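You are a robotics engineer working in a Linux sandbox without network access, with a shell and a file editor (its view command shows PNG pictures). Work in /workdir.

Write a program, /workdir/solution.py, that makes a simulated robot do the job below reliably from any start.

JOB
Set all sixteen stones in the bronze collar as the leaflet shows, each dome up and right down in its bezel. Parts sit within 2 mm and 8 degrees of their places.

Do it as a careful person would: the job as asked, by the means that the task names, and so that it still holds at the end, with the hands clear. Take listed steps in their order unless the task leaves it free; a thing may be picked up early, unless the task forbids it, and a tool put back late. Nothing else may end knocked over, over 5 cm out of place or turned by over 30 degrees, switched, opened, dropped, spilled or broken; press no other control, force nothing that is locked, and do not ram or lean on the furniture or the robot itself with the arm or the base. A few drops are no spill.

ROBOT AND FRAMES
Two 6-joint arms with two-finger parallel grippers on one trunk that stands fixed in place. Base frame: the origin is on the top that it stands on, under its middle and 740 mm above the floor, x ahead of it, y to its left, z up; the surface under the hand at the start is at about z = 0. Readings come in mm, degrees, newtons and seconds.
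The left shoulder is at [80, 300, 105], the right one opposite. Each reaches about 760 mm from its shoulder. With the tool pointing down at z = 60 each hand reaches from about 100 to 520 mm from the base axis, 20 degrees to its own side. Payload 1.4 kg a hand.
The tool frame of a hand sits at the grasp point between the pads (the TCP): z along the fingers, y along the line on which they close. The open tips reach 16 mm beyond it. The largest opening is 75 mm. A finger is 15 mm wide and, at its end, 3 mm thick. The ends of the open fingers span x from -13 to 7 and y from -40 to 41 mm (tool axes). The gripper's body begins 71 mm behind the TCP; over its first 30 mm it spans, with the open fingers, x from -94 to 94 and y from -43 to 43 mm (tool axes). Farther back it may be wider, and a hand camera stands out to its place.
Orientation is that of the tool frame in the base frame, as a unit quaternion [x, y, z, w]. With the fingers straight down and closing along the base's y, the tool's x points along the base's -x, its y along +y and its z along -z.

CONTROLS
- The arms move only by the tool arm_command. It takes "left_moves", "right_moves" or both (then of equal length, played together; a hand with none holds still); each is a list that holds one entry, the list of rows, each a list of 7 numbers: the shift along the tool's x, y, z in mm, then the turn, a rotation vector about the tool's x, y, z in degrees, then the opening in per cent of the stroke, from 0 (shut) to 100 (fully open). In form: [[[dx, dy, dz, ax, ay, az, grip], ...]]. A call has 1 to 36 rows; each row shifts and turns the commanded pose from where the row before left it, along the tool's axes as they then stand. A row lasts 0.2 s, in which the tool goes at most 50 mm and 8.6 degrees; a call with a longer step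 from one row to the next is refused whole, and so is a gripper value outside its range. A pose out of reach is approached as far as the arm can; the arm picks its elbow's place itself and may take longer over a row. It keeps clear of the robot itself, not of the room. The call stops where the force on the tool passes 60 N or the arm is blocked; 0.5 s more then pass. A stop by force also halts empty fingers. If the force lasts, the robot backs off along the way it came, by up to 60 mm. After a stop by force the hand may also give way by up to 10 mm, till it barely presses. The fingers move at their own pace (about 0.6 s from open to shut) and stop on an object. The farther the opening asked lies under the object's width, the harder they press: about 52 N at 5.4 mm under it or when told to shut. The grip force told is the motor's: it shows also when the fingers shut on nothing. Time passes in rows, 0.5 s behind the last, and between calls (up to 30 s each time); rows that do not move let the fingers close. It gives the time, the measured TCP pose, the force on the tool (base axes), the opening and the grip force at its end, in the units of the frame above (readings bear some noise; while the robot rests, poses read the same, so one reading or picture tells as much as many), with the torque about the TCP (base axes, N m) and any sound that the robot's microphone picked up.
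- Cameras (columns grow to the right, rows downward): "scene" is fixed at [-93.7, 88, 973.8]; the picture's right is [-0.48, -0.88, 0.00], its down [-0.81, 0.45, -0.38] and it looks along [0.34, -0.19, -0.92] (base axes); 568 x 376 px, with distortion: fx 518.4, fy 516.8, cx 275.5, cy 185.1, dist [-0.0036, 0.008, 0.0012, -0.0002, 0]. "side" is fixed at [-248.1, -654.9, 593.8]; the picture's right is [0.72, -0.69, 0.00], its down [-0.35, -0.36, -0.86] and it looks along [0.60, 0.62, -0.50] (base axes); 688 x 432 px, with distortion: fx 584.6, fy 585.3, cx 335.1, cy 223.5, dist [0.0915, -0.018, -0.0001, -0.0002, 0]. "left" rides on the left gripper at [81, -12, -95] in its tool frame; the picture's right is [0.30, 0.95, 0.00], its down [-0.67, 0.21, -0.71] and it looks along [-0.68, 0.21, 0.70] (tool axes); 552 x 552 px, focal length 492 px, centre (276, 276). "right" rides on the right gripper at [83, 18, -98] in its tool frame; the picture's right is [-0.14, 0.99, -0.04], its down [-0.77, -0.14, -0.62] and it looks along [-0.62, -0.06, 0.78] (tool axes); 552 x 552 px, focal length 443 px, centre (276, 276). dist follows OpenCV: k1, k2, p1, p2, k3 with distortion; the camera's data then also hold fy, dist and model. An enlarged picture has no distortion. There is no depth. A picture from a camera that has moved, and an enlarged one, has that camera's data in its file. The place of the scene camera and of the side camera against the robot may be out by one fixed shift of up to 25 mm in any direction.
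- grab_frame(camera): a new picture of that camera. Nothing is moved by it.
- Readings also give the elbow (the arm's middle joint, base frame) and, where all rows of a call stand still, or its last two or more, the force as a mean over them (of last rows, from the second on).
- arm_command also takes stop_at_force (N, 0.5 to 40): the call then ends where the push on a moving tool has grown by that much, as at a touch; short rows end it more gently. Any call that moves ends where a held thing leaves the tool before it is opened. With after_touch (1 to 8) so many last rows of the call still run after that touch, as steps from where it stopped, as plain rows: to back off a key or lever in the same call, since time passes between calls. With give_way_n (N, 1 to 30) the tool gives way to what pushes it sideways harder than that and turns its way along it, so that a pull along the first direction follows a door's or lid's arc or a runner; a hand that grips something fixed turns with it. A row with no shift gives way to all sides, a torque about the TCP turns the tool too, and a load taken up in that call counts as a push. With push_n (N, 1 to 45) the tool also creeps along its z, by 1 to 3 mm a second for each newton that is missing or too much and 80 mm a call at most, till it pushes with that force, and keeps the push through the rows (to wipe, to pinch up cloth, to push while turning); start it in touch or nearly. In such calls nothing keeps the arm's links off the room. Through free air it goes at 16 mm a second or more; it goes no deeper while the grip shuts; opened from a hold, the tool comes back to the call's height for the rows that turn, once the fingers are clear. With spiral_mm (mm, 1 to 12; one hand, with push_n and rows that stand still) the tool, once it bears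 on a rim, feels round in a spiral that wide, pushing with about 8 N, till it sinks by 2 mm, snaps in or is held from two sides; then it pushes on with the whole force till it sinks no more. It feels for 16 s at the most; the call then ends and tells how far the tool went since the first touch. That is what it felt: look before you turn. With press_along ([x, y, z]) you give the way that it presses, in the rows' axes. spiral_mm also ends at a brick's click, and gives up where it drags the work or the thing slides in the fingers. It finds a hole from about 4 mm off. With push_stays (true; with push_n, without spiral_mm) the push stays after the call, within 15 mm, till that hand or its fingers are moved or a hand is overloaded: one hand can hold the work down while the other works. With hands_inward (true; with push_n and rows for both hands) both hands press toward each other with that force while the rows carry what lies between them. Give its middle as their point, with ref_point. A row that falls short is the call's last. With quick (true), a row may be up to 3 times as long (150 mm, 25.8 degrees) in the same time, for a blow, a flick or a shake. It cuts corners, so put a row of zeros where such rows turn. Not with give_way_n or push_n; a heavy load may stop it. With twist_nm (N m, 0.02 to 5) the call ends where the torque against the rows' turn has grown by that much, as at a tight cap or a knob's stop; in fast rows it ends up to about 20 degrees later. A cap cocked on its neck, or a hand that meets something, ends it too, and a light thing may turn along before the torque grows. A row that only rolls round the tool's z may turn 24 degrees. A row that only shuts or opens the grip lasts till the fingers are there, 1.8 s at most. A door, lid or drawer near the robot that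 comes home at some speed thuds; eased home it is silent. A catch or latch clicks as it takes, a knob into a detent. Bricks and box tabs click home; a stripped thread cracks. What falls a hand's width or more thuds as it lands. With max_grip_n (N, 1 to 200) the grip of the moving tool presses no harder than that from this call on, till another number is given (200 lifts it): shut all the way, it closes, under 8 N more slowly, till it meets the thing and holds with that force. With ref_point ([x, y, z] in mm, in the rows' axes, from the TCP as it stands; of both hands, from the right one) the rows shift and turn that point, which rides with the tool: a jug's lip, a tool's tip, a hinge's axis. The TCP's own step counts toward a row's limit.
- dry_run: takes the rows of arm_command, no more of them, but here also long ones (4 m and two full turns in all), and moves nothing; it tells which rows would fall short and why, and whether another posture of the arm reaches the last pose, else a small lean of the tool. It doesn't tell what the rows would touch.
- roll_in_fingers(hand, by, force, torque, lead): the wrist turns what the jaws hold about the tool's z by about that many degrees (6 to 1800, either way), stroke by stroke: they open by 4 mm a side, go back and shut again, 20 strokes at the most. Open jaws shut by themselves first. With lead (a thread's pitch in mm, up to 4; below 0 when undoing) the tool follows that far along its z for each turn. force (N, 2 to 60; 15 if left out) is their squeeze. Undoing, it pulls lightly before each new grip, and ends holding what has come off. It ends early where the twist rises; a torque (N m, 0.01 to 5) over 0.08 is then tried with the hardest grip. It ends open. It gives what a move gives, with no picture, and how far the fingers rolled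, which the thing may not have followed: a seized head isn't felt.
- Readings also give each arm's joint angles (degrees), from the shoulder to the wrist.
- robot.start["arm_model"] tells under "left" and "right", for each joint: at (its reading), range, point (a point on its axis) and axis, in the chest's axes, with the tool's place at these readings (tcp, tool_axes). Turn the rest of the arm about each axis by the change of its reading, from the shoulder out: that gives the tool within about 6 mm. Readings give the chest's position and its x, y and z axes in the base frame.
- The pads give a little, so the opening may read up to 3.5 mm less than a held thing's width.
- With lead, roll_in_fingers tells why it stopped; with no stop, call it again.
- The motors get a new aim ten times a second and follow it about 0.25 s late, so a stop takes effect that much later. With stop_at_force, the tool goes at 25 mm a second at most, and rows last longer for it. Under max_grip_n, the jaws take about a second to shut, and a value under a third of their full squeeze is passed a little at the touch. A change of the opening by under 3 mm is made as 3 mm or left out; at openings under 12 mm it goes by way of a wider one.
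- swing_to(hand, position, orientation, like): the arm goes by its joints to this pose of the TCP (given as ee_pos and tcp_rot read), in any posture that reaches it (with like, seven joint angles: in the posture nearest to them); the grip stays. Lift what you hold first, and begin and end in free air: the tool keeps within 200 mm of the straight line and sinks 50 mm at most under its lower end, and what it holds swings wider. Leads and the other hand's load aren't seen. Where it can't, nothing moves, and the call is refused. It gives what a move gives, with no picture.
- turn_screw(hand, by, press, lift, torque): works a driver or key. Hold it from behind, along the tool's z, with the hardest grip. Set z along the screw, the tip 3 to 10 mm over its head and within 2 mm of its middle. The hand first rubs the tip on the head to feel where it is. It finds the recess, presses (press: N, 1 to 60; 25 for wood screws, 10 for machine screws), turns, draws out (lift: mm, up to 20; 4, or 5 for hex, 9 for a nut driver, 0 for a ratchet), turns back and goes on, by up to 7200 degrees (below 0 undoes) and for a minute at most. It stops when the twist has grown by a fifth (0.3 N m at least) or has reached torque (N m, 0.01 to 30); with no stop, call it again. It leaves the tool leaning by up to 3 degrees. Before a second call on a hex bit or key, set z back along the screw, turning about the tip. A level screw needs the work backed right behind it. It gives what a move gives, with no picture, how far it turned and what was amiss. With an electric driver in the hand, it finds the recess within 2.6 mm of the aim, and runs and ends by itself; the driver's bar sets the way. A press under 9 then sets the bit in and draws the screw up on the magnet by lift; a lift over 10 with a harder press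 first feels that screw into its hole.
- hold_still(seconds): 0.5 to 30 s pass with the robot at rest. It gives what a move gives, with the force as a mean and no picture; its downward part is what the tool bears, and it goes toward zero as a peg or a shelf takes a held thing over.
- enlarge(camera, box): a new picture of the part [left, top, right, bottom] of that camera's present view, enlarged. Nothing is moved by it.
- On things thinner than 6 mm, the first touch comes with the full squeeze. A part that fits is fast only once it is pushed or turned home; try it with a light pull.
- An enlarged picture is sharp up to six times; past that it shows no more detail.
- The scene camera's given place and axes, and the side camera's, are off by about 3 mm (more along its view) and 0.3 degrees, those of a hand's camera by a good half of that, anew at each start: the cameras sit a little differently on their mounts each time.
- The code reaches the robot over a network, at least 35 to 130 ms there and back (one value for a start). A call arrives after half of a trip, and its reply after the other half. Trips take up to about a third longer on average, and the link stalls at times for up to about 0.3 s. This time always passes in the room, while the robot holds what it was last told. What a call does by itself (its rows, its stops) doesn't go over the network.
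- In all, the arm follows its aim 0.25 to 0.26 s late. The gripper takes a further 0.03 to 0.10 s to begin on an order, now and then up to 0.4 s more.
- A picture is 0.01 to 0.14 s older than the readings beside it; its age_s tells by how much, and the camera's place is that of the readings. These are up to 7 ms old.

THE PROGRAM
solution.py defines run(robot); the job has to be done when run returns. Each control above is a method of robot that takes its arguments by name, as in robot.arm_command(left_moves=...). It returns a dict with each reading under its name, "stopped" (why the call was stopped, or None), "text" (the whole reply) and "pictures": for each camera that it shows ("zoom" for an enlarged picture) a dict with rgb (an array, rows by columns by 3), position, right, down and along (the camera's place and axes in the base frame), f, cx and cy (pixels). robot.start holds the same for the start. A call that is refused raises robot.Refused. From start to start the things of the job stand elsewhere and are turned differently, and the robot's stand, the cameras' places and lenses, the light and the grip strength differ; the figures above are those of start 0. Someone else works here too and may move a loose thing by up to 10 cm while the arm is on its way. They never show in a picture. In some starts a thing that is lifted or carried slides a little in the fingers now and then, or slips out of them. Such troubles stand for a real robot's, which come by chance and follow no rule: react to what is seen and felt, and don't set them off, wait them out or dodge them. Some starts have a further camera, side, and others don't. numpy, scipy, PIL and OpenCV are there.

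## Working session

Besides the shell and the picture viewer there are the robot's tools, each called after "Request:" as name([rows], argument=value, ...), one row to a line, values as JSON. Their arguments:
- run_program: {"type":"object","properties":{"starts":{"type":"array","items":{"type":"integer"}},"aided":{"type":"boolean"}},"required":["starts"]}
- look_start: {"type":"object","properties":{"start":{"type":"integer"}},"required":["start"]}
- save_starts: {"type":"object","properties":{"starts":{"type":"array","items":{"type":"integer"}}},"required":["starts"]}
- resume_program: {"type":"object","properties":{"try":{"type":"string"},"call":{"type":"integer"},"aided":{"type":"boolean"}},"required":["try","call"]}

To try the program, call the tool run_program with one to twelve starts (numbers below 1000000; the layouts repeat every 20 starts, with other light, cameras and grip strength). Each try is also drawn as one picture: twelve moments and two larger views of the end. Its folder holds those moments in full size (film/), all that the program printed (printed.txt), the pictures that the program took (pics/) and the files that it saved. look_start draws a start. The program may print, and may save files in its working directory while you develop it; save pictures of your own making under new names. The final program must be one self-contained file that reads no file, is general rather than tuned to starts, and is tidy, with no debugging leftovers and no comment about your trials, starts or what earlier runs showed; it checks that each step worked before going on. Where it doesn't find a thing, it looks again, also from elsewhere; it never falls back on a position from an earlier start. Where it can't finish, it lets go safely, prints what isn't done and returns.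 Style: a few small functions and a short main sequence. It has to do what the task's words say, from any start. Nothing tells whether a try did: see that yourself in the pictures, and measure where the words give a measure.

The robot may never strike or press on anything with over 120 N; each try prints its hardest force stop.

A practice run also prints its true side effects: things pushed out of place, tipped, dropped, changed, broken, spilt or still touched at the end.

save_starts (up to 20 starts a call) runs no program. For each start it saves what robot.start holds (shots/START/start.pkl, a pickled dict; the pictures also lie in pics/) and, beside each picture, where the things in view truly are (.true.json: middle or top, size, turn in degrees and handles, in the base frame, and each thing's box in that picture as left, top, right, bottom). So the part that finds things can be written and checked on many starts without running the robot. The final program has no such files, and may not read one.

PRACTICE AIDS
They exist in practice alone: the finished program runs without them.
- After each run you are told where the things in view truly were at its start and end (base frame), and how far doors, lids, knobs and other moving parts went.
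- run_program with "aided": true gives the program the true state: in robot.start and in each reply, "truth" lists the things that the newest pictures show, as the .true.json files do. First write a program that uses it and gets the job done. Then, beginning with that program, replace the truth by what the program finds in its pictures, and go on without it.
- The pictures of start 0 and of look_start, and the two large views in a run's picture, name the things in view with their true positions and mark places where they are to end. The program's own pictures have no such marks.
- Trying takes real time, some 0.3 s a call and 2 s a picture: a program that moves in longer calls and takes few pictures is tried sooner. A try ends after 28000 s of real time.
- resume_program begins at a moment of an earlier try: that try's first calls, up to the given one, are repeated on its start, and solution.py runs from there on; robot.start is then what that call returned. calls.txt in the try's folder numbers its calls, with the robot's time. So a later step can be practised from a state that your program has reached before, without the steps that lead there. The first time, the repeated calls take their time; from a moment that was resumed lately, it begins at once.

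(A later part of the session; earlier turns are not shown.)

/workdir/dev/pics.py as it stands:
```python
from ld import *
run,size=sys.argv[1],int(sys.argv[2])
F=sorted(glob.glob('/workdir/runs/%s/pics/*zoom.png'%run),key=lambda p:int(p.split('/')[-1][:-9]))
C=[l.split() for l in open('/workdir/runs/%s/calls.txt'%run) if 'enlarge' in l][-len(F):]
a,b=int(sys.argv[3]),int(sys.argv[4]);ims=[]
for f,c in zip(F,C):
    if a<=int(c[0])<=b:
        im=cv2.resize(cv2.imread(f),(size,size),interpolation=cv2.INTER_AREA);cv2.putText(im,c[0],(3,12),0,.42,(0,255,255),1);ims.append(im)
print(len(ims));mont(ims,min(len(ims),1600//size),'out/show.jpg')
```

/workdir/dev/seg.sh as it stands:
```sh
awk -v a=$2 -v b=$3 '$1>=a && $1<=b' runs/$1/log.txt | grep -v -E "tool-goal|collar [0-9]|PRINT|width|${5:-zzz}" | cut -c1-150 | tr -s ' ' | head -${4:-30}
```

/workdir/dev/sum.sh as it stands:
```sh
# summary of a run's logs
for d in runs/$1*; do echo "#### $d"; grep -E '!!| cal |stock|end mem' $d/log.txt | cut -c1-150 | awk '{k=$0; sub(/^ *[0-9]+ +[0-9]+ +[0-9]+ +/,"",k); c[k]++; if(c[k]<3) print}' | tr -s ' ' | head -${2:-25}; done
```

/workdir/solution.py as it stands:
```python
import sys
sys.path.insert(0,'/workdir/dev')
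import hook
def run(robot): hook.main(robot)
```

Request:
run_program(starts=[209,203,206,205,208,210,211,212,213,215])

```text
start 209: the program ran to its end; ended at 2645 s after 1828 calls; force stops 0; side effects: none; picture: runs/028_start209/film.png
truly, at the start (base frame, mm): collar setting block middle [298.0, -95.0, 13.0], turned -96.0 degrees; carnelian oval middle [177.0, -346.0, 11.0], turned 141.0 degrees; amethyst oval middle [257.0, -298.0, 3.0], turned -132.0 degrees; malachite drop middle [312.0, -423.0, 11.0], turned -155.0 degrees; turquoise drop middle [310.0, -338.0, 11.0], turned -31.0 degrees; large lapis drop middle [363.0, 196.0, 10.0], turned -174.0 degrees; turquoise drop middle [295.0, 147.0, 11.0], turned -34.0 degrees; malachite drop middle [170.0, -414.0, 11.0], turned -145.0 degrees; amethyst oval middle [333.0, 70.0, 11.0], turned 106.0 degrees; carnelian oval middle [367.0, 143.0, 11.0], turned 142.0 degrees; malachite cabochon middle [250.0, -383.0, 11.0], turned -174.0 degrees; lapis square middle [412.0, -393.0, 3.0], turned -171.0 degrees; amber square middle [320.0, 207.0, 3.0], turned -129.0 degrees; howlite hexagon middle [369.0, -431.0, 11.0], turned -42.0 degrees; amber square middle [217.0, 194.0, 3.0], turned 125.0 degrees; lapis square middle [422.0, 217.0, 3.0], turned 37.0 degrees
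truly, at the end (base frame, mm): collar setting block middle [298.0, -95.0, 13.0], turned -96.0 degrees; carnelian oval middle [347.0, -3.0, 32.0], turned 180.0 degrees; amethyst oval middle [292.0, -182.0, 32.0], turned -33.0 degrees; malachite drop middle [281.0, -28.0, 32.0], turned -139.0 degrees; turquoise drop middle [259.0, -56.0, 32.0], turned -118.0 degrees; large lapis drop middle [249.0, -89.0, 32.0], turned -96.0 degrees; turquoise drop middle [252.0, -125.0, 32.0], turned -76.0 degrees; malachite drop middle [266.0, -157.0, 32.0], turned -53.0 degrees; carnelian oval middle [324.0, -196.0, 32.0], turned 167.0 degrees; malachite cabochon middle [343.0, -39.0, 32.0], turned -164.0 degrees; lapis square middle [315.0, -47.0, 32.0], turned -60.0 degrees; amber square middle [287.0, -123.0, 32.0], turned -159.0 degrees; howlite hexagon middle [284.0, -94.0, 32.0], turned -37.0 degrees; amber square middle [294.0, -67.0, 32.0], turned 147.0 degrees; lapis square middle [304.0, -146.0, 32.0], turned 48.0 degrees; malachite cabochon middle [329.0, -161.0, 32.0], turned -83.0 degrees
All sixteen stones are set.

start 203: the program ran to its end; ended at 1911 s after 1535 calls; force stops 0; side effects: none; picture: runs/028_start203/film.png
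truly, at the start (base frame, mm): collar setting block middle [323.0, -13.0, 11.0], turned -87.0 degrees; carnelian oval middle [450.0, -259.0, 8.0], turned -73.0 degrees; amethyst oval middle [413.0, -338.0, 0.0], turned 46.0 degrees; malachite drop middle [271.0, 205.0, 8.0], turned 14.0 degrees; turquoise drop middle [305.0, -312.0, 8.0], turned 178.0 degrees; large lapis drop middle [348.0, 312.0, 0.0], turned 79.0 degrees; turquoise drop middle [313.0, -262.0, 8.0], turned 175.0 degrees; malachite drop middle [254.0, -208.0, 8.0], turned -14.0 degrees; amethyst oval middle [427.0, 262.0, 8.0], turned 147.0 degrees; carnelian oval middle [195.0, 163.0, 0.0], turned 173.0 degrees; malachite cabochon middle [359.0, -218.0, 8.0], turned -72.0 degrees; lapis square middle [461.0, -335.0, 0.0], turned -130.0 degrees; amber square middle [282.0, 308.0, 3.0], turned -39.0 degrees; howlite hexagon middle [366.0, -350.0, 1.0], turned 28.0 degrees; amber square middle [359.0, 186.0, 8.0], turned 5.0 degrees; lapis square middle [237.0, 176.0, 8.0], turned 90.0 degrees
truly, at the end (base frame, mm): collar setting block middle [323.0, -13.0, 11.0], turned -87.0 degrees; carnelian oval middle [371.0, -121.0, 33.0], turned -3.0 degrees; amethyst oval middle [332.0, -112.0, 33.0], turned 156.0 degrees; malachite drop middle [299.0, -89.0, 33.0], turned -45.0 degrees; turquoise drop middle [272.0, 24.0, 33.0], turned -108.0 degrees; large lapis drop middle [267.0, -16.0, 33.0], turned -87.0 degrees; turquoise drop middle [276.0, -55.0, 33.0], turned -66.0 degrees; malachite drop middle [292.0, 60.0, 33.0], turned -130.0 degrees; amethyst oval middle [322.0, 86.0, 33.0], turned 27.0 degrees; carnelian oval middle [360.0, 99.0, 33.0], turned -171.0 degrees; malachite cabochon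 middle [370.0, -81.0, 33.0], turned -109.0 degrees; lapis square middle [339.0, -70.0, 33.0], turned -33.0 degrees; amber square middle [316.0, -46.0, 33.0], turned 120.0 degrees; howlite hexagon middle [306.0, -14.0, 33.0], turned -147.0 degrees; amber square middle [313.0, 19.0, 33.0], turned 66.0 degrees; lapis square middle [333.0, 45.0, 33.0], turned -141.0 degrees
All sixteen stones are set.

start 206: the program ran to its end; ended at 1722 s after 1409 calls; force stops 0; side effects: none; picture: runs/028_start206/film.png
truly, at the start (base frame, mm): collar setting block middle [287.0, -12.0, 13.0], turned 171.0 degrees; carnelian oval middle [339.0, -240.0, 10.0], turned 11.0 degrees; amethyst oval middle [412.0, 215.0, 10.0], turned 96.0 degrees; malachite drop middle [400.0, -259.0, 10.0], turned -28.0 degrees; turquoise drop middle [287.0, -181.0, 1.0], turned -165.0 degrees; large lapis drop middle [223.0, 325.0, 1.0], turned 0.0 degrees; turquoise drop middle [198.0, 169.0, 1.0], turned -49.0 degrees; malachite drop middle [234.0, -243.0, 10.0], turned -27.0 degrees; amethyst oval middle [440.0, 326.0, 1.0], turned 29.0 degrees; carnelian oval middle [220.0, -288.0, 10.0], turned -30.0 degrees; malachite cabochon middle [355.0, -295.0, 10.0], turned 47.0 degrees; lapis square middle [439.0, -185.0, 1.0], turned 1.0 degrees; amber square middle [228.0, 185.0, 10.0], turned 133.0 degrees; howlite hexagon middle [450.0, -229.0, 1.0], turned 44.0 degrees; amber square middle [312.0, 168.0, 1.0], turned -9.0 degrees; lapis square middle [402.0, 260.0, 10.0], turned -40.0 degrees
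truly, at the end (base frame, mm): collar setting block middle [287.0, -12.0, 13.0], turned 171.0 degrees; carnelian oval middle [171.0, -37.0, 35.0], turned 75.0 degrees; amethyst oval middle [385.0, -32.0, 35.0], turned -72.0 degrees; malachite drop middle [365.0, 3.0, 35.0], turned 129.0 degrees; turquoise drop middle [256.0, 43.0, 35.0], turned -170.0 degrees; large lapis drop middle [296.0, 44.0, 35.0], turned 171.0 degrees; turquoise drop middle [334.0, 30.0, 35.0], turned 150.0 degrees; malachite drop middle [218.0, 27.0, 35.0], turned -147.0 degrees; amethyst oval middle [189.0, 0.0, 35.0], turned 53.0 degrees; carnelian oval middle [390.0, -73.0, 35.0], turned -94.0 degrees; malachite cabochon middle [349.0, -67.0, 35.0], turned 112.0 degrees; lapis square middle [229.0, -15.0, 35.0], turned 45.0 degrees; amber square middle [257.0, 1.0, 35.0], turned 18.0 degrees; howlite hexagon middle [290.0, 4.0, 35.0], turned 111.0 degrees; amber square middle [321.0, -9.0, 35.0], turned 54.0 degrees; lapis square middle [342.0, -34.0, 35.0], turned 116.0 degrees
All sixteen stones are set.

start 205: the program ran to its end; ended at 1497 s after 1290 calls; force stops 0; side effects: none; picture: runs/028_start205/film.png
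truly, at the start (base frame, mm): collar setting block middle [318.0, -28.0, 16.0], turned -86.0 degrees; carnelian oval middle [306.0, -336.0, 15.0], turned 57.0 degrees; amethyst oval middle [358.0, -342.0, 15.0], turned -19.0 degrees; malachite drop middle [210.0, -317.0, 15.0], turned -161.0 degrees; turquoise drop middle [432.0, 265.0, 15.0], turned -168.0 degrees; large lapis drop middle [399.0, 170.0, 15.0], turned 47.0 degrees; turquoise drop middle [400.0, 232.0, 15.0], turned -84.0 degrees; malachite drop middle [213.0, -232.0, 15.0], turned 122.0 degrees; amethyst oval middle [367.0, -260.0, 15.0], turned -71.0 degrees; carnelian oval middle [197.0, 208.0, 6.0], turned -19.0 degrees; malachite cabochon middle [257.0, 247.0, 15.0], turned -124.0 degrees; lapis square middle [258.0, -284.0, 15.0], turned 127.0 degrees; amber square middle [326.0, 176.0, 15.0], turned 11.0 degrees; howlite hexagon middle [416.0, -309.0, 15.0], turned 101.0 degrees; amber square middle [296.0, 198.0, 15.0], turned 178.0 degrees; lapis square middle [330.0, -311.0, 15.0], turned 105.0 degrees
truly, at the end (base frame, mm): collar setting block middle [318.0, -28.0, 16.0], turned -86.0 degrees; carnelian oval middle [351.0, 74.0, 36.0], turned -170.0 degrees; amethyst oval middle [328.0, -117.0, 36.0], turned 157.0 degrees; malachite drop middle [297.0, -97.0, 36.0], turned -44.0 degrees; turquoise drop middle [277.0, -67.0, 36.0], turned -64.0 degrees; large lapis drop middle [268.0, -31.0, 36.0], turned -87.0 degrees; turquoise drop middle [272.0, 5.0, 36.0], turned -108.0 degrees; malachite drop middle [289.0, 38.0, 36.0], turned -128.0 degrees; amethyst oval middle [317.0, 62.0, 36.0], turned -149.0 degrees; carnelian oval middle [364.0, -126.0, 36.0], turned -2.0 degrees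; malachite cabochon middle [354.0, 38.0, 36.0], turned 154.0 degrees; lapis square middle [334.0, -79.0, 36.0], turned -122.0 degrees; amber square middle [313.0, -57.0, 36.0], turned -149.0 degrees; howlite hexagon middle [304.0, -29.0, 36.0], turned 34.0 degrees; amber square middle [309.0, 1.0, 36.0], turned 157.0 degrees; lapis square middle [327.0, 25.0, 36.0], turned 40.0 degrees
All sixteen stones are set.

start 208: the program ran to its end; ended at 1717 s after 1354 calls; force stops 0; side effects: none; picture: runs/028_start208/film.png
truly, at the start (base frame, mm): collar setting block middle [296.0, -102.0, 17.0], turned -90.0 degrees; amethyst oval middle [343.0, -368.0, 15.0], turned -12.0 degrees; carnelian oval middle [205.0, -357.0, 15.0], turned -174.0 degrees; malachite drop middle [234.0, -383.0, 15.0], turned 83.0 degrees; turquoise drop middle [188.0, 132.0, 15.0], turned -95.0 degrees; large lapis drop middle [308.0, 201.0, 15.0], turned -99.0 degrees; turquoise drop middle [165.0, 211.0, 5.0], turned -100.0 degrees; malachite drop middle [284.0, -412.0, 15.0], turned -75.0 degrees; carnelian oval middle [395.0, -376.0, 15.0], turned -91.0 degrees; amethyst oval middle [391.0, 216.0, 15.0], turned -86.0 degrees; malachite cabochon middle [253.0, 109.0, 15.0], turned 3.0 degrees; lapis square middle [313.0, -334.0, 15.0], turned 173.0 degrees; amber square middle [270.0, 138.0, 15.0], turned -136.0 degrees; howlite hexagon middle [337.0, -404.0, 15.0], turned -64.0 degrees; amber square middle [323.0, 74.0, 5.0], turned -37.0 degrees; lapis square middle [272.0, -375.0, 15.0], turned -169.0 degrees
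truly, at the end (base frame, mm): collar setting block middle [296.0, -102.0, 17.0], turned -90.0 degrees; amethyst oval middle [340.0, -214.0, 39.0], turned 174.0 degrees; carnelian oval middle [301.0, -203.0, 39.0], turned 154.0 degrees; malachite drop middle [268.0, -178.0, 39.0], turned -49.0 degrees; turquoise drop middle [246.0, -62.0, 39.0], turned -110.0 degrees; large lapis drop middle [238.0, -103.0, 39.0], turned -90.0 degrees; turquoise drop middle [246.0, -143.0, 39.0], turned -68.0 degrees; malachite drop middle [267.0, -27.0, 39.0], turned -132.0 degrees; carnelian oval middle [299.0, -2.0, 39.0], turned 28.0 degrees; amethyst oval middle [339.0, 10.0, 39.0], turned -174.0 degrees; malachite cabochon middle [340.0, -31.0, 39.0], turned 96.0 degrees; lapis square middle [309.0, -160.0, 39.0], turned 144.0 degrees; amber square middle [287.0, -70.0, 39.0], turned -27.0 degrees; howlite hexagon middle [280.0, -103.0, 39.0], turned -30.0 degrees; amber square middle [287.0, -134.0, 39.0], turned 117.0 degrees; lapis square middle [309.0, -44.0, 39.0], turned -54.0 degrees
All sixteen stones are set.

start 210: the program ran to its end; ended at 1698 s after 1408 calls; force stops 0; side effects: none; picture: runs/028_start210/film.png
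truly, at the start (base frame, mm): collar setting block middle [287.0, -47.0, 9.0], turned 7.0 degrees; amethyst oval middle [359.0, 244.0, 8.0], turned 109.0 degrees; carnelian oval middle [457.0, -261.0, 8.0], turned 131.0 degrees; malachite drop middle [197.0, -270.0, -2.0], turned 64.0 degrees; turquoise drop middle [279.0, 262.0, 8.0], turned 1.0 degrees; large lapis drop middle [222.0, 223.0, 8.0], turned -174.0 degrees; turquoise drop middle [354.0, -311.0, 8.0], turned -1.0 degrees; malachite drop middle [351.0, 304.0, 8.0], turned -101.0 degrees; carnelian oval middle [371.0, -211.0, 8.0], turned -146.0 degrees; amethyst oval middle [265.0, -239.0, 8.0], turned 82.0 degrees; malachite cabochon middle [319.0, -318.0, 8.0], turned 161.0 degrees; lapis square middle [435.0, -206.0, 8.0], turned 20.0 degrees; amber square middle [267.0, 317.0, 8.0], turned -78.0 degrees; howlite hexagon middle [424.0, -283.0, 8.0], turned 58.0 degrees; amber square middle [259.0, 176.0, -1.0], turned 148.0 degrees; lapis square middle [328.0, 192.0, 8.0], turned 165.0 degrees
truly, at the end (base frame, mm): collar setting block middle [287.0, -47.0, 9.0], turned 7.0 degrees; amethyst oval middle [385.0, 6.0, 30.0], turned 90.0 degrees; carnelian oval middle [195.0, -53.0, 30.0], turned 124.0 degrees; malachite drop middle [359.0, -64.0, 30.0], turned 49.0 degrees; turquoise drop middle [329.0, -88.0, 30.0], turned 27.0 degrees; large lapis drop middle [293.0, -99.0, 30.0], turned 7.0 degrees; turquoise drop middle [256.0, -96.0, 30.0], turned -15.0 degrees; malachite drop middle [221.0, -81.0, 30.0], turned -35.0 degrees; carnelian oval middle [378.0, -32.0, 30.0], turned -110.0 degrees; amethyst oval middle [180.0, -19.0, 30.0], turned 103.0 degrees; malachite cabochon middle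 [217.0, -14.0, 30.0], turned 116.0 degrees; lapis square middle [339.0, -28.0, 30.0], turned -29.0 degrees; amber square middle [258.0, -58.0, 30.0], turned 70.0 degrees; howlite hexagon middle [289.0, -61.0, 30.0], turned 67.0 degrees; amber square middle [318.0, -50.0, 30.0], turned -146.0 degrees; lapis square middle [232.0, -40.0, 30.0], turned 133.0 degrees
All sixteen stones are set.

start 211: the program ran to its end; ended at 1869 s after 1549 calls; force stops 0; side effects: none; picture: runs/028_start211/film.png
truly, at the start (base frame, mm): collar setting block middle [251.0, -7.0, 16.0], turned -97.0 degrees; amethyst oval middle [322.0, -224.0, 15.0], turned -165.0 degrees; carnelian oval middle [256.0, -173.0, 5.0], turned 130.0 degrees; malachite drop middle [169.0, -266.0, 15.0], turned -143.0 degrees; turquoise drop middle [214.0, -280.0, 15.0], turned 23.0 degrees; large lapis drop middle [340.0, 205.0, 15.0], turned -167.0 degrees; turquoise drop middle [265.0, 327.0, 5.0], turned -18.0 degrees; malachite drop middle [132.0, -208.0, 5.0], turned 55.0 degrees; carnelian oval middle [218.0, 334.0, 5.0], turned 12.0 degrees; amethyst oval middle [403.0, 285.0, 15.0], turned 71.0 degrees; malachite cabochon middle [196.0, -166.0, 5.0], turned 170.0 degrees; lapis square middle [370.0, -183.0, 5.0], turned -12.0 degrees; amber square middle [384.0, 270.0, 15.0], turned 142.0 degrees; howlite hexagon middle [307.0, -314.0, 15.0], turned 142.0 degrees; amber square middle [204.0, 242.0, 15.0], turned 106.0 degrees; lapis square middle [226.0, 215.0, 15.0], turned -28.0 degrees
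truly, at the end (base frame, mm): collar setting block middle [251.0, -7.0, 16.0], turned -97.0 degrees; amethyst oval middle [280.0, -117.0, 37.0], turned -12.0 degrees; carnelian oval middle [244.0, -102.0, 37.0], turned -34.0 degrees; malachite drop middle [233.0, 66.0, 37.0], turned -138.0 degrees; turquoise drop middle [200.0, -40.0, 37.0], turned -75.0 degrees; large lapis drop middle [197.0, -1.0, 37.0], turned -95.0 degrees; turquoise drop middle [209.0, 36.0, 37.0], turned -119.0 degrees; malachite drop middle [216.0, -75.0, 37.0], turned -55.0 degrees; carnelian oval middle [266.0, 87.0, 37.0], turned -160.0 degrees; amethyst oval middle [305.0, 93.0, 37.0], turned -1.0 degrees; malachite cabochon middle [285.0, -78.0, 37.0], turned 67.0 degrees; lapis square middle [257.0, -63.0, 37.0], turned 47.0 degrees; amber square middle [240.0, -37.0, 37.0], turned 20.0 degrees; howlite hexagon middle [236.0, -6.0, 37.0], turned 143.0 degrees; amber square middle [247.0, 24.0, 37.0], turned 146.0 degrees; lapis square middle [270.0, 46.0, 37.0], turned -151.0 degrees
All sixteen stones are set.

start 212: the program ran to its end; ended at 1836 s after 1619 calls; force stops 0; side effects: none; picture: runs/028_start212/film.png
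truly, at the start (base frame, mm): collar setting block middle [292.0, 29.0, 16.0], turned -11.0 degrees; carnelian oval middle [389.0, -333.0, 13.0], turned -106.0 degrees; amethyst oval middle [257.0, -210.0, 13.0], turned -73.0 degrees; malachite drop middle [359.0, -328.0, 13.0], turned -166.0 degrees; turquoise drop middle [410.0, -279.0, 4.0], turned -42.0 degrees; large lapis drop middle [419.0, 231.0, 13.0], turned 56.0 degrees; turquoise drop middle [200.0, -178.0, 13.0], turned -74.0 degrees; malachite drop middle [275.0, 298.0, 13.0], turned 14.0 degrees; amethyst oval middle [258.0, 219.0, 13.0], turned 49.0 degrees; carnelian oval middle [460.0, 173.0, 10.0], turned 88.0 degrees; malachite cabochon middle [208.0, -225.0, 13.0], turned 14.0 degrees; lapis square middle [381.0, 193.0, 13.0], turned -83.0 degrees; amber square middle [247.0, 179.0, 13.0], turned -144.0 degrees; howlite hexagon middle [254.0, -279.0, 13.0], turned 45.0 degrees; amber square middle [208.0, -287.0, 13.0], turned 177.0 degrees; lapis square middle [398.0, 301.0, 4.0], turned -101.0 degrees
truly, at the end (base frame, mm): collar setting block middle [292.0, 29.0, 16.0], turned -11.0 degrees; carnelian oval middle [190.0, 93.0, 38.0], turned 85.0 degrees; amethyst oval middle [194.0, 53.0, 38.0], turned -74.0 degrees; malachite drop middle [362.0, -12.0, 38.0], turned 32.0 degrees; turquoise drop middle [323.0, -27.0, 38.0], turned 10.0 degrees; large lapis drop middle [282.0, -27.0, 38.0], turned -11.0 degrees; turquoise drop middle [243.0, -12.0, 38.0], turned -30.0 degrees; malachite drop middle [213.0, 16.0, 38.0], turned -53.0 degrees; amethyst oval middle [392.0, 15.0, 38.0], turned 53.0 degrees; carnelian oval middle [411.0, 52.0, 38.0], turned 73.0 degrees; malachite cabochon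 middle [371.0, 60.0, 38.0], turned -69.0 degrees; lapis square middle [238.0, 53.0, 38.0], turned -65.0 degrees; amber square middle [259.0, 27.0, 38.0], turned 142.0 degrees; howlite hexagon middle [289.0, 13.0, 38.0], turned -11.0 degrees; amber square middle [323.0, 15.0, 38.0], turned -163.0 degrees; lapis square middle [352.0, 32.0, 38.0], turned -47.0 degrees
All sixteen stones are set.

start 213: the program ran to its end; ended at 1605 s after 1334 calls; force stops 0; side effects: none; picture: runs/028_start213/film.png
truly, at the start (base frame, mm): collar setting block middle [290.0, 23.0, 11.0], turned 165.0 degrees; amethyst oval middle [462.0, -293.0, 11.0], turned -111.0 degrees; carnelian oval middle [372.0, -200.0, 11.0], turned -114.0 degrees; malachite drop middle [380.0, -311.0, 11.0], turned 168.0 degrees; turquoise drop middle [320.0, -207.0, 11.0], turned 110.0 degrees; large lapis drop middle [350.0, 225.0, 11.0], turned -11.0 degrees; turquoise drop middle [420.0, 343.0, 11.0], turned -82.0 degrees; malachite drop middle [401.0, -283.0, 11.0], turned 174.0 degrees; carnelian oval middle [417.0, 265.0, 11.0], turned 137.0 degrees; amethyst oval middle [306.0, 333.0, 11.0], turned 166.0 degrees; malachite cabochon middle [299.0, 211.0, 11.0], turned -135.0 degrees; lapis square middle [374.0, 286.0, 11.0], turned 151.0 degrees; amber square middle [340.0, -265.0, 11.0], turned 78.0 degrees; howlite hexagon middle [489.0, -223.0, 2.0], turned 77.0 degrees; amber square middle [260.0, -265.0, 11.0], turned -47.0 degrees; lapis square middle [199.0, 285.0, 1.0], turned -172.0 degrees
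truly, at the end (base frame, mm): collar setting block middle [290.0, 23.0, 11.0], turned 165.0 degrees; amethyst oval middle [374.0, -40.0, 31.0], turned -99.0 degrees; carnelian oval middle [373.0, -4.0, 31.0], turned -78.0 degrees; malachite drop middle [233.0, 64.0, 31.0], turned -153.0 degrees; turquoise drop middle [267.0, 74.0, 31.0], turned -174.0 degrees; large lapis drop middle [303.0, 71.0, 31.0], turned 165.0 degrees; turquoise drop middle [335.0, 56.0, 31.0], turned 142.0 degrees; malachite drop middle [360.0, 30.0, 31.0], turned 123.0 degrees; carnelian oval middle [205.0, 42.0, 31.0], turned 48.0 degrees; amethyst oval middle [185.0, 12.0, 31.0], turned 69.0 degrees; malachite cabochon middle [340.0, -30.0, 31.0], turned 123.0 degrees; lapis square middle [336.0, -2.0, 31.0], turned 111.0 degrees; amber square middle [264.0, 38.0, 31.0], turned 102.0 degrees; howlite hexagon middle [294.0, 37.0, 31.0], turned -135.0 degrees; amber square middle [319.0, 22.0, 31.0], turned 48.0 degrees; lapis square middle [238.0, 25.0, 31.0], turned 129.0 degrees
All sixteen stones are set.

start 215: the program ran to its end; ended at 1617 s after 1381 calls; force stops 0; side effects: none; picture: runs/028_start215/film.png
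truly, at the start (base frame, mm): collar setting block middle [265.0, -23.0, 13.0], turned -3.0 degrees; amethyst oval middle [317.0, -368.0, 1.0], turned -94.0 degrees; carnelian oval middle [265.0, -297.0, 10.0], turned 5.0 degrees; malachite drop middle [327.0, -332.0, 10.0], turned -111.0 degrees; turquoise drop middle [348.0, -221.0, 6.0], turned -8.0 degrees; large lapis drop middle [268.0, 222.0, 10.0], turned 36.0 degrees; turquoise drop middle [434.0, 267.0, 1.0], turned 37.0 degrees; malachite drop middle [339.0, -248.0, 10.0], turned 61.0 degrees; carnelian oval middle [376.0, 174.0, 10.0], turned -94.0 degrees; amethyst oval middle [196.0, 206.0, 1.0], turned -28.0 degrees; malachite cabochon middle [441.0, -239.0, 1.0], turned -75.0 degrees; lapis square middle [248.0, -215.0, 1.0], turned 90.0 degrees; amber square middle [246.0, 162.0, 10.0], turned -34.0 degrees; howlite hexagon middle [226.0, -247.0, 10.0], turned -109.0 degrees; amber square middle [222.0, 280.0, 1.0], turned -33.0 degrees; lapis square middle [359.0, 144.0, 10.0], turned -92.0 degrees
truly, at the end (base frame, mm): collar setting block middle [265.0, -23.0, 13.0], turned -3.0 degrees; amethyst oval middle [378.0, 15.0, 35.0], turned -98.0 degrees; carnelian oval middle [364.0, -23.0, 35.0], turned 60.0 degrees; malachite drop middle [338.0, -54.0, 35.0], turned 39.0 degrees; turquoise drop middle [303.0, -74.0, 35.0], turned 17.0 degrees; large lapis drop middle [262.0, -79.0, 35.0], turned -3.0 degrees; turquoise drop middle [222.0, -70.0, 35.0], turned -24.0 degrees; malachite drop middle [189.0, -46.0, 35.0], turned -45.0 degrees; carnelian oval middle [166.0, -13.0, 35.0], turned 114.0 degrees; amethyst oval middle [156.0, 27.0, 35.0], turned -87.0 degrees; malachite cabochon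 middle [197.0, 26.0, 35.0], turned -2.0 degrees; lapis square middle [323.0, -13.0, 35.0], turned 141.0 degrees; amber square middle [232.0, -29.0, 35.0], turned 150.0 degrees; howlite hexagon middle [264.0, -38.0, 35.0], turned -123.0 degrees; amber square middle [297.0, -33.0, 35.0], turned -157.0 degrees; lapis square middle [209.0, -6.0, 35.0], turned -57.0 degrees
All sixteen stones are set.
```

```bash
cd /workdir && cp bak/solution_027.py solution.py; sh dev/sum.sh 028 22 | cut -c1-130; grep -n "lapis" runs/028_start209/log.txt | grep -v larg | cut -c1-150 | head -40
```

```text
#### runs/028_start203
 134 147 10 cal 1.057 (372.0 -21.1 27.1 t0 h-89) [array([ 2.86, 0.67, -3.04]), array([ 0.18, -0.34, -1.15])] (25, 0.68)
 493 757 96 stock 15 trays 2 missing ['malachite']
 830 1155 108 !! TROUBLE pick the fingers did not get round the stone
1034 1414 126 !! STOP stopped in row 4 (right hand): the held thing left the tool; the commanded pose is now the measured one
1181 1581 129 !! TROUBLE set_stone a move fell short
1197 1589 129 !! TROUBLE relocate_collar a move fell short
1232 1594 130 !! REACH n: row 1 (row 1: joint 4 at its end (1 is at the shoulder); short by 5.0 mm and 1.0 degrees)
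1232 1594 130 !! TROUBLE put_down a move ended early: out of reach
1232 1594 130 !! TROUBLE advance the hand is not free
1346 1717 136 !! NOT SEATED lapis-squa 0.25 fl 0.32 seen 0.56 [-0.4 -0.3 0.5 -0.1 -0.1 -0.1]
1369 1733 137 !! NOT SEATED lapis-squa 0.14 fl 0.11 seen 0.68 [ 0. 0.1 0.1 0. -0.1 0.1]
1386 1738 138 !! NOT SEATED lapis-squa 0.17 fl 0.08 seen 0.66 [ 0.1 0.2 0.2 0.1 -0.1 0.2]
1391 1744 138 !! NOT SEATED lapis-squa 0.36 fl 0.33 seen 0.64 [-0.5 -0.3 0.6 0.2 0. 0.1]
1396 1749 138 !! NOT SEATED lapis-squa 0.13 fl 0.35 seen 0.74 [ 0.2 -0.2 0.1 0.1 0. 0. ]
1416 1782 149 !! UNSET
1535 1911 153 end mem 340
#### runs/028_start205
 130 142 10 cal 0.957 (365.2 -16.0 31.2 t0 h-85) [array([ 1.22, -0.98, -1.78]), array([ 2.48, 1.09, -4.94])] (26, 0.76)
 519 751 104 stock 16 trays 2 missing []
1236 1464 120 !! NOT SEATED amber-squa 0.42 fl 0.15 seen 0.55 [-0.3 0.5 0.2 -0.1 0. 0. ]
1290 1497 122 end mem 353
#### runs/028_start206
 131 148 10 cal 1.057 (271.9 -63.5 30.0 t0 h171) [array([-1.73, -0.89, 2.9 ]), array([-1.89, 0.79, -0.86])] (25, 0.75)
 524 785 102 stock 16 trays 2 missing []
 713 996 105 !! NOT SEATED lapis-squa 0.74 fl 0.89 seen 0.59 [-0.5 -0.1 0.3 -0.1 -0.1 0.4]
 856 1135 108 !! STOP stopped in row 4 (left hand): the held thing left the tool; the commanded pose is now the measured one
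 931 1219 109 !! TROUBLE set_stone the stone does not go into its bezel
1168 1485 120 !! STOP stopped in row 4 (left hand): the held thing left the tool; the commanded pose is now the measured one
1173 1488 120 !! NOT SEATED ameth-oval 0.66 fl 0.81 seen 0.72 [-0.2 0.1 0.2 0.1 -1.1 0. ]
1229 1544 121 !! NOT SEATED ameth-oval 0.70 fl 0.81 seen 0.72 [ 0.1 0.2 0.2 -0. 0.5 -1.1]
1323 1643 123 !! STOP stopped in row 4 (right hand): the held thing left the tool; the commanded pose is now the measured one
1409 1722 127 end mem 366
#### runs/028_start208
 130 144 10 cal 1.069 (355.4 -106.7 30.6 t0 h-91) [array([ 3.4 , 0.86, -3.06]), array([-1.5 , -0.93, 0.86])] (25, 1.3)
 575 880 116 stock 16 trays 2 missing []
1354 1717 139 end mem 356
#### runs/028_start209
 130 148 11 cal 0.924 (345.8 -100.1 25.7 t0 h-96) [array([ 1.45, -0.07, -0.42]), array([-0.1 , 1.13, -1.83])] (26, 1.06)
 662 1066 153 stock 15 trays 2 missing ['lapis']
 916 1427 176 !! TROUBLE pick the fingers did not get round the stone
 964 1517 188 !! TROUBLE pick the fingers did not get round the stone
1619 2443 258 !! NOT SEATED ameth-oval 0.63 fl 0.74 seen 0.72 [ 0. 0.1 0.2 -0.1 0.3 -1.3]
1828 2645 264 end mem 356
#### runs/028_start210
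 129 139 10 cal 0.986 (274.5 4.8 24.5 t0 h7) [array([-1.05, 0.52, 2.54]), array([ 1.61, 2.04, -1.88])] (26, 0.73)
 590 878 128 stock 16 trays 2 missing []
1290 1598 149 !! NOT SEATED ameth-oval 0.68 fl 0.81 seen 0.72 [0.2 0.3 0.4 0.1 1. 0.4]
1408 1697 153 end mem 355
#### runs/028_start211
 130 147 11 cal 1.011 (302.4 -15.7 31.6 t0 h-98) [array([ 3.14, 0.61, -4.03]), array([-0.19, 1.02, -2. ])] (26, 0.75)
 521 818 113 stock 16 trays 2 missing []
1549 1868 151 end mem 336
#### runs/028_start212
 128 148 10 cal 1.074 (288.8 95.2 33.0 t0 h-8) [array([ 3.35, 0.32, -3.03]), array([-0.18, 1.37, -2.21])] (25, 0.94)
 578 914 138 stock 15 trays 2 missing ['carnelian']
1293 1689 158 !! TROUBLE pick the stone no longer lies as it did
1513 1706 162 !! TROUBLE inspect there is no free way for the hand
1514 1735 162 !! REACH n: row 1 (row 1: joint 4 at its end (1 is at the shoulder); short by 12.0 mm and 3.0 degrees)
1619 1836 167 end mem 364
#### runs/028_start213
 128 129 10 cal 0.932 (268.7 -22.4 24.7 t0 h164) [array([ 0.11, 0.88, -1.83]), array([-0.84, -1.04, -1.48])] (26, 0.72)
 535 779 109 stock 16 trays 2 missing []
1028 1313 127 !! NOT SEATED turqu-drop 0.67 fl 0.81 seen 0.74 [-0.2 -0.1 0.1 -0. -0.3 -0.4]
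1334 1604 135 end mem 351
#### runs/028_start215
 134 150 10 cal 1.061 (265.6 38.8 28.4 t0 h-2) [array([-1.25, 1.57, 0.97]), array([-2.36, 2.06, 0.86])] (25, 0.87)
 558 856 110 stock 16 trays 2 missing []
1381 1616 126 end mem 378
14: 489  774   98   inspect lapis OK 3 squa (413.3 -393.0 4.0 t89 h33) h7.1 d1 [0.77, 0.27]
15: 503  798  103   inspect lapis no 3 squa (420.3 217.8 9.5 t1 h-143) h12.6 d6 [0.33, 0.19]
19: 543  863  119   inspect lapis no 3 squa (330.3 353.7 8.1 t45 h-172) h11.2 d6 [0.25, 0.24]
32: 662 1066  153  stock 15 trays 2 missing ['lapis']
78: 770 1186  155  == advance 3 lapis-squa
79: 770 1186  155   find_again lapis [ 287.82 -122.24   33.01]
80: 777 1198  156    inspect lapis no 1 squa (285.9 -120.1 42.9 t3 h-69) h46.0 d11 [0.24, 0.15]
81: 857 1326  164    inspect lapis OK 4 squa (339.8 259.2 5.2 t180 h-24) h8.3 d2 [0.89, 0.25]
82: 857 1326  165   pick right lapis-squa (413.3 -393.0 4.0 t89 h33) slant 85 w 13 cost 97/89
89: 880 1364  165  == advance 3 lapis-squa
90: 880 1364  165   find_again lapis [ 410.   -150.      3.33]
91: 901 1397  176    inspect lapis OK 5 squa (409.9 -151.5 3.5 t90 h132) h6.6 d2 [0.78, 0.23]
92: 901 1397  176   pick left lapis-squa (409.9 -151.5 3.5 t90 h132) slant 55 w 13 cost 66/62
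95: 916 1427  176  PRINT lapis square: the fingers did not get round the stone
98: 926 1439  177  == advance 3 lapis-squa
99: 926 1439  177   find_again lapis [ 409.93 -151.54    3.49]
100: 949 1486  188    inspect lapis OK 5 squa (409.9 -151.7 3.6 t90 h-97) h6.7 d1 [0.77, 0.23]
101: 949 1486  188   pick left lapis-squa (409.9 -151.7 3.6 t90 h-97) slant 55 w 13 cost 77/62
104: 964 1517  188  PRINT lapis square: the fingers did not get round the stone
107: 974 1528  189  == advance 3 lapis-squa
108: 974 1528  189   find_again lapis [ 409.94 -151.71    3.56]
109: 997 1575  200    inspect lapis OK 5 squa (409.9 -151.7 3.6 t90 h-132) h6.7 d1 [0.78, 0.21]
110: 997 1575  200   pick right lapis-squa (409.9 -151.7 3.6 t90 h-132) slant 75 w 13 cost 87/82
117:1018 1606  201  == advance 3 lapis-squa
118:1018 1606  201   find_again lapis [350.   -90.    30.78]
119:1039 1644  212    inspect lapis OK 5 squa (350.4 -90.7 31.4 t90 h-118) h34.5 d1 [0.76, 0.25]
120:1039 1644  212   pick left lapis-squa (350.4 -90.7 31.4 t90 h-118) slant 45 w 13 cost 58/52
127:1064 1688  213  == advance 3 lapis-squa
128:1064 1688  213   find_again lapis [420.  130.   13.3]
129:1081 1715  220    inspect lapis OK 4 squa (419.6 128.7 13.6 t1 h64) h16.7 d1 [0.82, 0.22]
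130:1081 1715  220   pick left lapis-squa (419.6 128.7 13.6 t1 h64) slant 0 w 13 cost 11/7
143:1116 1758  220    seated lapis-squa 0.82 fl 0.77 seen 0.71 [-0.3  0.1  0.3  1.   0.1 -0.4]
144:1116 1758  221  == advance 4 lapis-squa
145:1116 1758  221   pick left lapis-squa (339.8 259.2 5.2 t180 h-24) slant 135 w 13 cost 144/139
152:1136 1789  221  == advance 4 lapis-squa
153:1136 1789  221   find_again lapis [420.  160.   12.6]
154:1157 1824  232    inspect lapis OK 5 squa (419.5 160.3 13.3 t91 h22) h16.4 d1 [0.7, 0.2]
155:1157 1824  232   pick right lapis-squa (419.5 160.3 13.3 t91 h22) slant 55 w 13 cost 64/62
162:1182 1873  232  == advance 4 lapis-squa
163:1182 1873  232   find_again lapis [280.   100.    14.36]
```

```bash
cd /workdir && sh dev/seg.sh 028_start203 815 860 14 | cut -c1-170; echo; sh dev/seg.sh 028_start203 1150 1300 50 | cut -c1-170; echo;  sh dev/seg.sh 028_start203 1380 1500 40 | cut -c1-170; grep "lapis-squa" runs/028_start203/log.txt | head -12
```

```text
 817 1137 108 seated malac-cabo 0.52 fl 0.60 seen 0.65 [ 0.3 -0.1 0.2 0. 0.1 -0. ]
 817 1137 108 == advance 7 lapis-larg
 817 1137 108 pick left lapis-larg (351.8 304.4 3.2 t1 h77) slant 0 w 36 cost 36/31
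 824 1148 108 spot lying 0.82 seen 1.00 [-0. -0.2 32.5] d [ 0.8 -1.2 0.1] [ 0. -0. 0.]
 830 1155 108 !! TROUBLE pick the fingers did not get round the stone
 830 1155 108 recover
 840 1166 108 collar stays
 840 1166 108 == advance 7 lapis-larg
 840 1166 108 find_again lapis [351.8 304.42 3.24]
 852 1184 112 inspect lapis OK 3 larg (352.5 304.3 3.1 t1 h77) h9.0 d2 [0.25, 0.76]
 852 1184 112 pick left lapis-larg (352.5 304.3 3.1 t1 h77) slant 0 w 36 cost 38/34
 857 1194 112 spot lying 0.95 seen 1.00 [ 4. -2.5 36.1] d [ 0.4 0.4 -0.2] [-0. -0. 0.]

1151 1548 128 seated ameth-oval 0.73 fl 0.76 seen 0.75 [ 0. -0.2 -0.1 -0. 0.6 0. ]
1151 1548 128 == advance 14 carne-oval
1153 1548 128 pick right carne-oval (436.5 -273.5 11.5 t1 h-74) slant 10 w 17 cost 27/22
1158 1553 128 spot lying 0.92 seen 1.00 [ 5.3 -0.1 36.1] d [-0.3 -0.3 0.1] [-0. 0. 0.]
1167 1563 128 spot held 0.79 seen 0.51 [ 0.5 -0. 14.8] d [-1.1 -0. -0.8] [ 0. 0. -0.]
1167 1563 128 set
1175 1574 129 collar stays
1180 1578 129 spot held 0.87 seen 0.51 [ 0.7 -0.1 14.5] d [ 0.2 -0. -0.3] [ 0. -1. 0.]
1181 1581 129 !! TROUBLE set_stone a move fell short
1181 1581 129 recover
1197 1589 129 !! TROUBLE relocate_collar a move fell short
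1197 1589 129 put_down
1232 1594 130 !! REACH n: row 1 (row 1: joint 4 at its end (1 is at the shoulder); short by 5.0 mm and 1.0 degrees)
1232 1594 130 !! TROUBLE put_down a move ended early: out of reach
1232 1594 130 == advance 14 carne-oval
1232 1594 130 !! TROUBLE advance the hand is not free
1232 1594 130 recover
1237 1598 131 collar stays
1237 1598 131 put_down
1242 1609 131 let_go (279.5 -240.6 11.5 t0 h-75) off [0.8, 0.8, 2.1]
1245 1613 131 at [ 280. -240. 11.13]
1245 1613 131 == advance 14 carne-oval
1245 1613 131 find_again carnelian [ 280. -240. 11.13]
1258 1629 133 inspect carne OK 3 oval (278.9 -240.4 11.9 t1 h-74) h17.8 d2 [0.72]
1260 1629 133 pick left carne-oval (194.5 159.0 1.8 t1 h-8) slant 5 w 25 cost 31/24
1267 1641 134 spot lying 0.95 seen 1.00 [ 2.1 1.9 37.6] d [-0.2 0.1 -0.2] [-0. 0. 0.]
1274 1649 134 spot held 0.84 seen 0.60 [ 0.2 0.1 14.3] d [-0.6 0.1 -0.5] [-0. -0. 0.]
1274 1649 134 set
1279 1653 134 spot held 0.93 seen 0.60 [ 0.1 0.1 14.3] d [-0. -0. 0.] [ 0. -0. -0.]
1284 1657 134 spot held 0.88 seen 0.60 [ 0.2 0. 14.1] d [ 0.1 -0. -0.2] [ 0. 0. -0.]
1288 1662 134 let_go (358.5 90.0 35.4 t0 h7) off [-0.23 0.24 0.58] [1.0, -1.2, 2.8]
1295 1669 134 seated carne-oval 0.73 fl 0.56 seen 0.60 [-0.1 -0.2 0.2 0.2 -0.1 0.3]
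1295 1669 134 == advance 15 carne-oval
1295 1669 134 pick right carne-oval (278.9 -240.4 11.9 t1 h-74) slant 0 w 17 cost 13/12

1380 1733 137 seated carne-oval 0.66 fl 0.24 seen 0.59 [ 0.1 -0. -0.1 0.1 -0. -0. ]
1381 1733 137 seated carne-oval 0.79 fl 0.22 seen 0.56 [-0.3 -0.1 -0.1 0.4 0. -0.7]
1381 1733 137 examine_bezel lapis-squa
1386 1738 138 !! NOT SEATED lapis-squa 0.17 fl 0.08 seen 0.66 [ 0.1 0.2 0.2 0.1 -0.1 0.2]
1391 1744 138 !! NOT SEATED lapis-squa 0.36 fl 0.33 seen 0.64 [-0.5 -0.3 0.6 0.2 0. 0.1]
1396 1749 138 !! NOT SEATED lapis-squa 0.13 fl 0.35 seen 0.74 [ 0.2 -0.2 0.1 0.1 0. 0. ]
1416 1782 149 inspect lapis OK 5 squa (329.1 35.7 37.1 t22 h-50) h43.0 d2 [0.56, 0.23]
1416 1782 149 !! UNSET
1416 1782 149 examine_bezel carne-oval
1424 1802 149 seated carne-oval 0.65 fl 0.22 seen 0.62 [-0.4 0.2 0.1 0.1 -0.4 -0.1]
1429 1809 149 seated carne-oval 0.80 fl 0.19 seen 0.59 [-0.1 -0.1 0.1 0.2 0.2 -1.2]
1434 1814 149 seated carne-oval 0.83 fl 0.61 seen 0.61 [-0.3 0.3 0.2 -0.2 -0.1 0. ]
1434 1814 149 filled
1434 1814 149 == advance 3 lapis-squa
1434 1814 149 pick right lapis-squa (329.1 35.7 37.1 t22 h-50) slant 0 w 15 cost 11/9
1439 1824 150 spot lying 0.67 seen 1.00 [ 8.6 0.7 33. ] d [-0.2 -0.4 -0.3] [-1. -0. -0.]
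1447 1833 150 spot held 0.77 seen 0.46 [ 0.7 -0.1 14.4] d [ 0.5 -0.1 -0.2] [0. 0. 0.]
1447 1833 150 set
1452 1838 150 spot held 0.90 seen 0.46 [ 1. -0.1 14.2] d [ 0.2 -0. -0.2] [ 0. 0. -0.]
1458 1843 150 spot held 0.94 seen 0.46 [ 1.2 -0. 13.8] d [ 0.2 0. -0.4] [-0. 0. 0.]
1462 1848 150 let_go (329.2 36.0 36.0 t0 h37) off [0.09 0.18 0.44] [-0.4, 1.3, 0.2]
1469 1859 150 seated lapis-squa 0.86 fl 0.51 seen 0.71 [ 0. -0.4 0.3 -0.1 -0.8 0.2]
1469 1859 150 == check
1474 1864 151 collar stays
1479 1867 151 seated howli-hexa 0.82 fl 0.61 seen 0.61 [ 0.1 -0.2 -0.1 -0. 0.1 0.1]
1480 1867 151 seated amber-squa 0.76 fl 0.63 seen 0.56 [-0.2 0.3 0.1 0.1 0.1 -0.1]
1481 1867 151 seated amber-squa 0.70 fl 0.23 seen 0.55 [ 0.3 0.1 -0.1 -0. 0. -0. ]
1482 1867 151 seated lapis-squa 0.85 fl 0.46 seen 0.56 [-0. -0.4 0.3 0.2 -0. -0. ]
1483 1867 151 seated lapis-squa 0.88 fl 0.46 seen 0.69 [ 0.2 -0.1 -0.1 0.2 -0.9 -0.6]
1484 1867 151 seated malac-cabo 0.68 fl 0.52 seen 0.59 [ 0. -0.2 0.2 0.3 0.4 0. ]
1485 1867 151 seated malac-cabo 0.58 fl 0.20 seen 0.61 [ 0.3 0.1 0.2 -0. 0.2 0.1]
1486 1867 151 seated lapis-larg 0.81 fl 0.69 seen 0.54 [ 0.2 0. -0.1 -0.2 -0. -0.2]
1487 1867 151 seated turqu-drop 0.86 fl 0.50 seen 0.56 [-0.1 0.3 -0. -0.1 -0.1 -0.1]
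1488 1867 151 seated turqu-drop 0.89 fl 0.74 seen 0.54 [-0.2 0.1 0.2 0.1 -0.1 -0.4]
1489 1867 151 seated malac-drop 0.78 fl 0.24 seen 0.59 [-0.1 0.3 -0. -0.1 0.1 0.1]
1490 1867 151 seated malac-drop 0.76 fl 0.76 seen 0.69 [ 0.2 -0. -0. -0.2 -0. 0.1]
1491 1867 151 seated ameth-oval 0.82 fl 0.39 seen 0.57 [ 0.1 -0.4 0.2 -0.4 -0.1 -0.8]
1492 1867 151 seated ameth-oval 0.85 fl 0.73 seen 0.49 [-0.1 -0.2 -0.1 -0. 0.3 -0.2]
1493 1867 151 seated carne-oval 0.75 fl 0.24 seen 0.59 [-0. -0.2 0.3 -0.1 0.1 0.5]
1494 1867 152 unseen carne-oval 0.22 fl 0.04 seen 0.10 [-0.1 0.3 0.1 -0. -0.1 0.2]
 642  940  101  == advance 3 lapis-squa
 644  940  101   pick left lapis-squa (235.9 170.1 11.0 t0 h178) slant 0 w 15 cost 10/9
 679  977  101    seated lapis-squa 0.77 fl 0.61 seen 0.71 [ 0.2  0.3  0.3  0.1 -0.8 -0.1]
 679  977  101  == advance 4 lapis-squa
 679  977  101   pick right lapis-squa (444.4 -350.3 4.0 t2 h139) slant 0 w 19 cost 14/12
 717 1019  102    seated lapis-squa 0.79 fl 0.85 seen 0.57 [ 0.4 -0.2  0.2  0.3  0.4  0.2]
1346 1717  136   !! NOT SEATED lapis-squa 0.25 fl 0.32 seen 0.56 [-0.4 -0.3  0.5 -0.1 -0.1 -0.1]
1347 1717  136   seated lapis-squa 0.88 fl 0.43 seen 0.69 [ 0.2 -0.1 -0.1  0.2 -0.9 -0.6]
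1369 1733  137   !! NOT SEATED lapis-squa 0.14 fl 0.11 seen 0.68 [ 0.   0.1  0.1  0.  -0.1  0.1]
1370 1733  137   seated lapis-squa 0.75 fl 0.31 seen 0.55 [ 0.  -0.3  0.2  0.   0.1  0.1]
1381 1733  137   examine_bezel lapis-squa
1386 1738  138    !! NOT SEATED lapis-squa 0.17 fl 0.08 seen 0.66 [ 0.1  0.2  0.2  0.1 -0.1  0.2]
```

```bash
cd /workdir && awk '$1>=1165 && $1<=1200' runs/028_start203/log.txt | cut -c1-170; sed -n '1167,1200p' runs/028_start203/calls.txt | tr '\n' ';'; python dev/pics.py 028_start203 320 1166 1240
```

```text
1167 1563  128    spot held 0.79 seen 0.51 [ 0.5 -0.  14.8] d [-1.1 -0.  -0.8] [ 0.  0. -0.]
1167 1563  128    width 15.8
1167 1563  128   set
1171 1569  129    collar 7 0.06 [ 1.62  0.16 -0.03] [ 0.19  0.04 -0.01]
1175 1574  129    collar stays
1179 1578  129    collar 112 0.98 [7.61 1.9  2.7 ] [ 0.53  0.36 -0.23]
1180 1578  129    spot held 0.87 seen 0.51 [ 0.7 -0.1 14.5] d [ 0.2 -0.  -0.3] [ 0. -1.  0.]
1180 1578  129    tool-goal [-6.75 -2.32 21.34] [ 0.5 -1.   0.1]
1181 1581  129    !! TROUBLE set_stone a move fell short
1181 1581  129  PRINT carnelian oval: a move fell short
1181 1581  129  recover
1197 1589  129    !! TROUBLE relocate_collar a move fell short
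1197 1589  129   put_down
1167 1563.5 s enlarge;1168 1563.8 s dry_run;1169 1568.8 s arm_command;1170 1569.9 s hold_still;1171 1570.1 s enlarge;1172 1570.2 s dry_run;1173 1573.0 s arm_command;1174 1574.2 s hold_still;1175 1574.2 s enlarge;1176 1574.8 s dry_run;1177 1577.6 s arm_command;1178 1578.7 s hold_still;1179 1578.8 s enlarge;1180 1578.9 s enlarge;1181 1581.9 s arm_command;1182 1583.1 s arm_command;1183 1584.9 s arm_command;1184 1585.0 s dry_run;1185 1585.1 s dry_run;1186 1585.2 s dry_run;1187 1585.3 s dry_run;1188 1585.5 s dry_run;1189 1585.6 s dry_run;1190 1585.7 s dry_run;1191 1585.8 s dry_run;1192 1585.9 s dry_run;1193 1586.0 s dry_run;1194 1586.2 s dry_run;1195 1586.3 s dry_run;1196 1586.4 s dry_run;1197 1589.6 s arm_command;1198 1590.2 s dry_run;1199 1590.3 s dry_run;1200 1590.4 s dry_run;6
```

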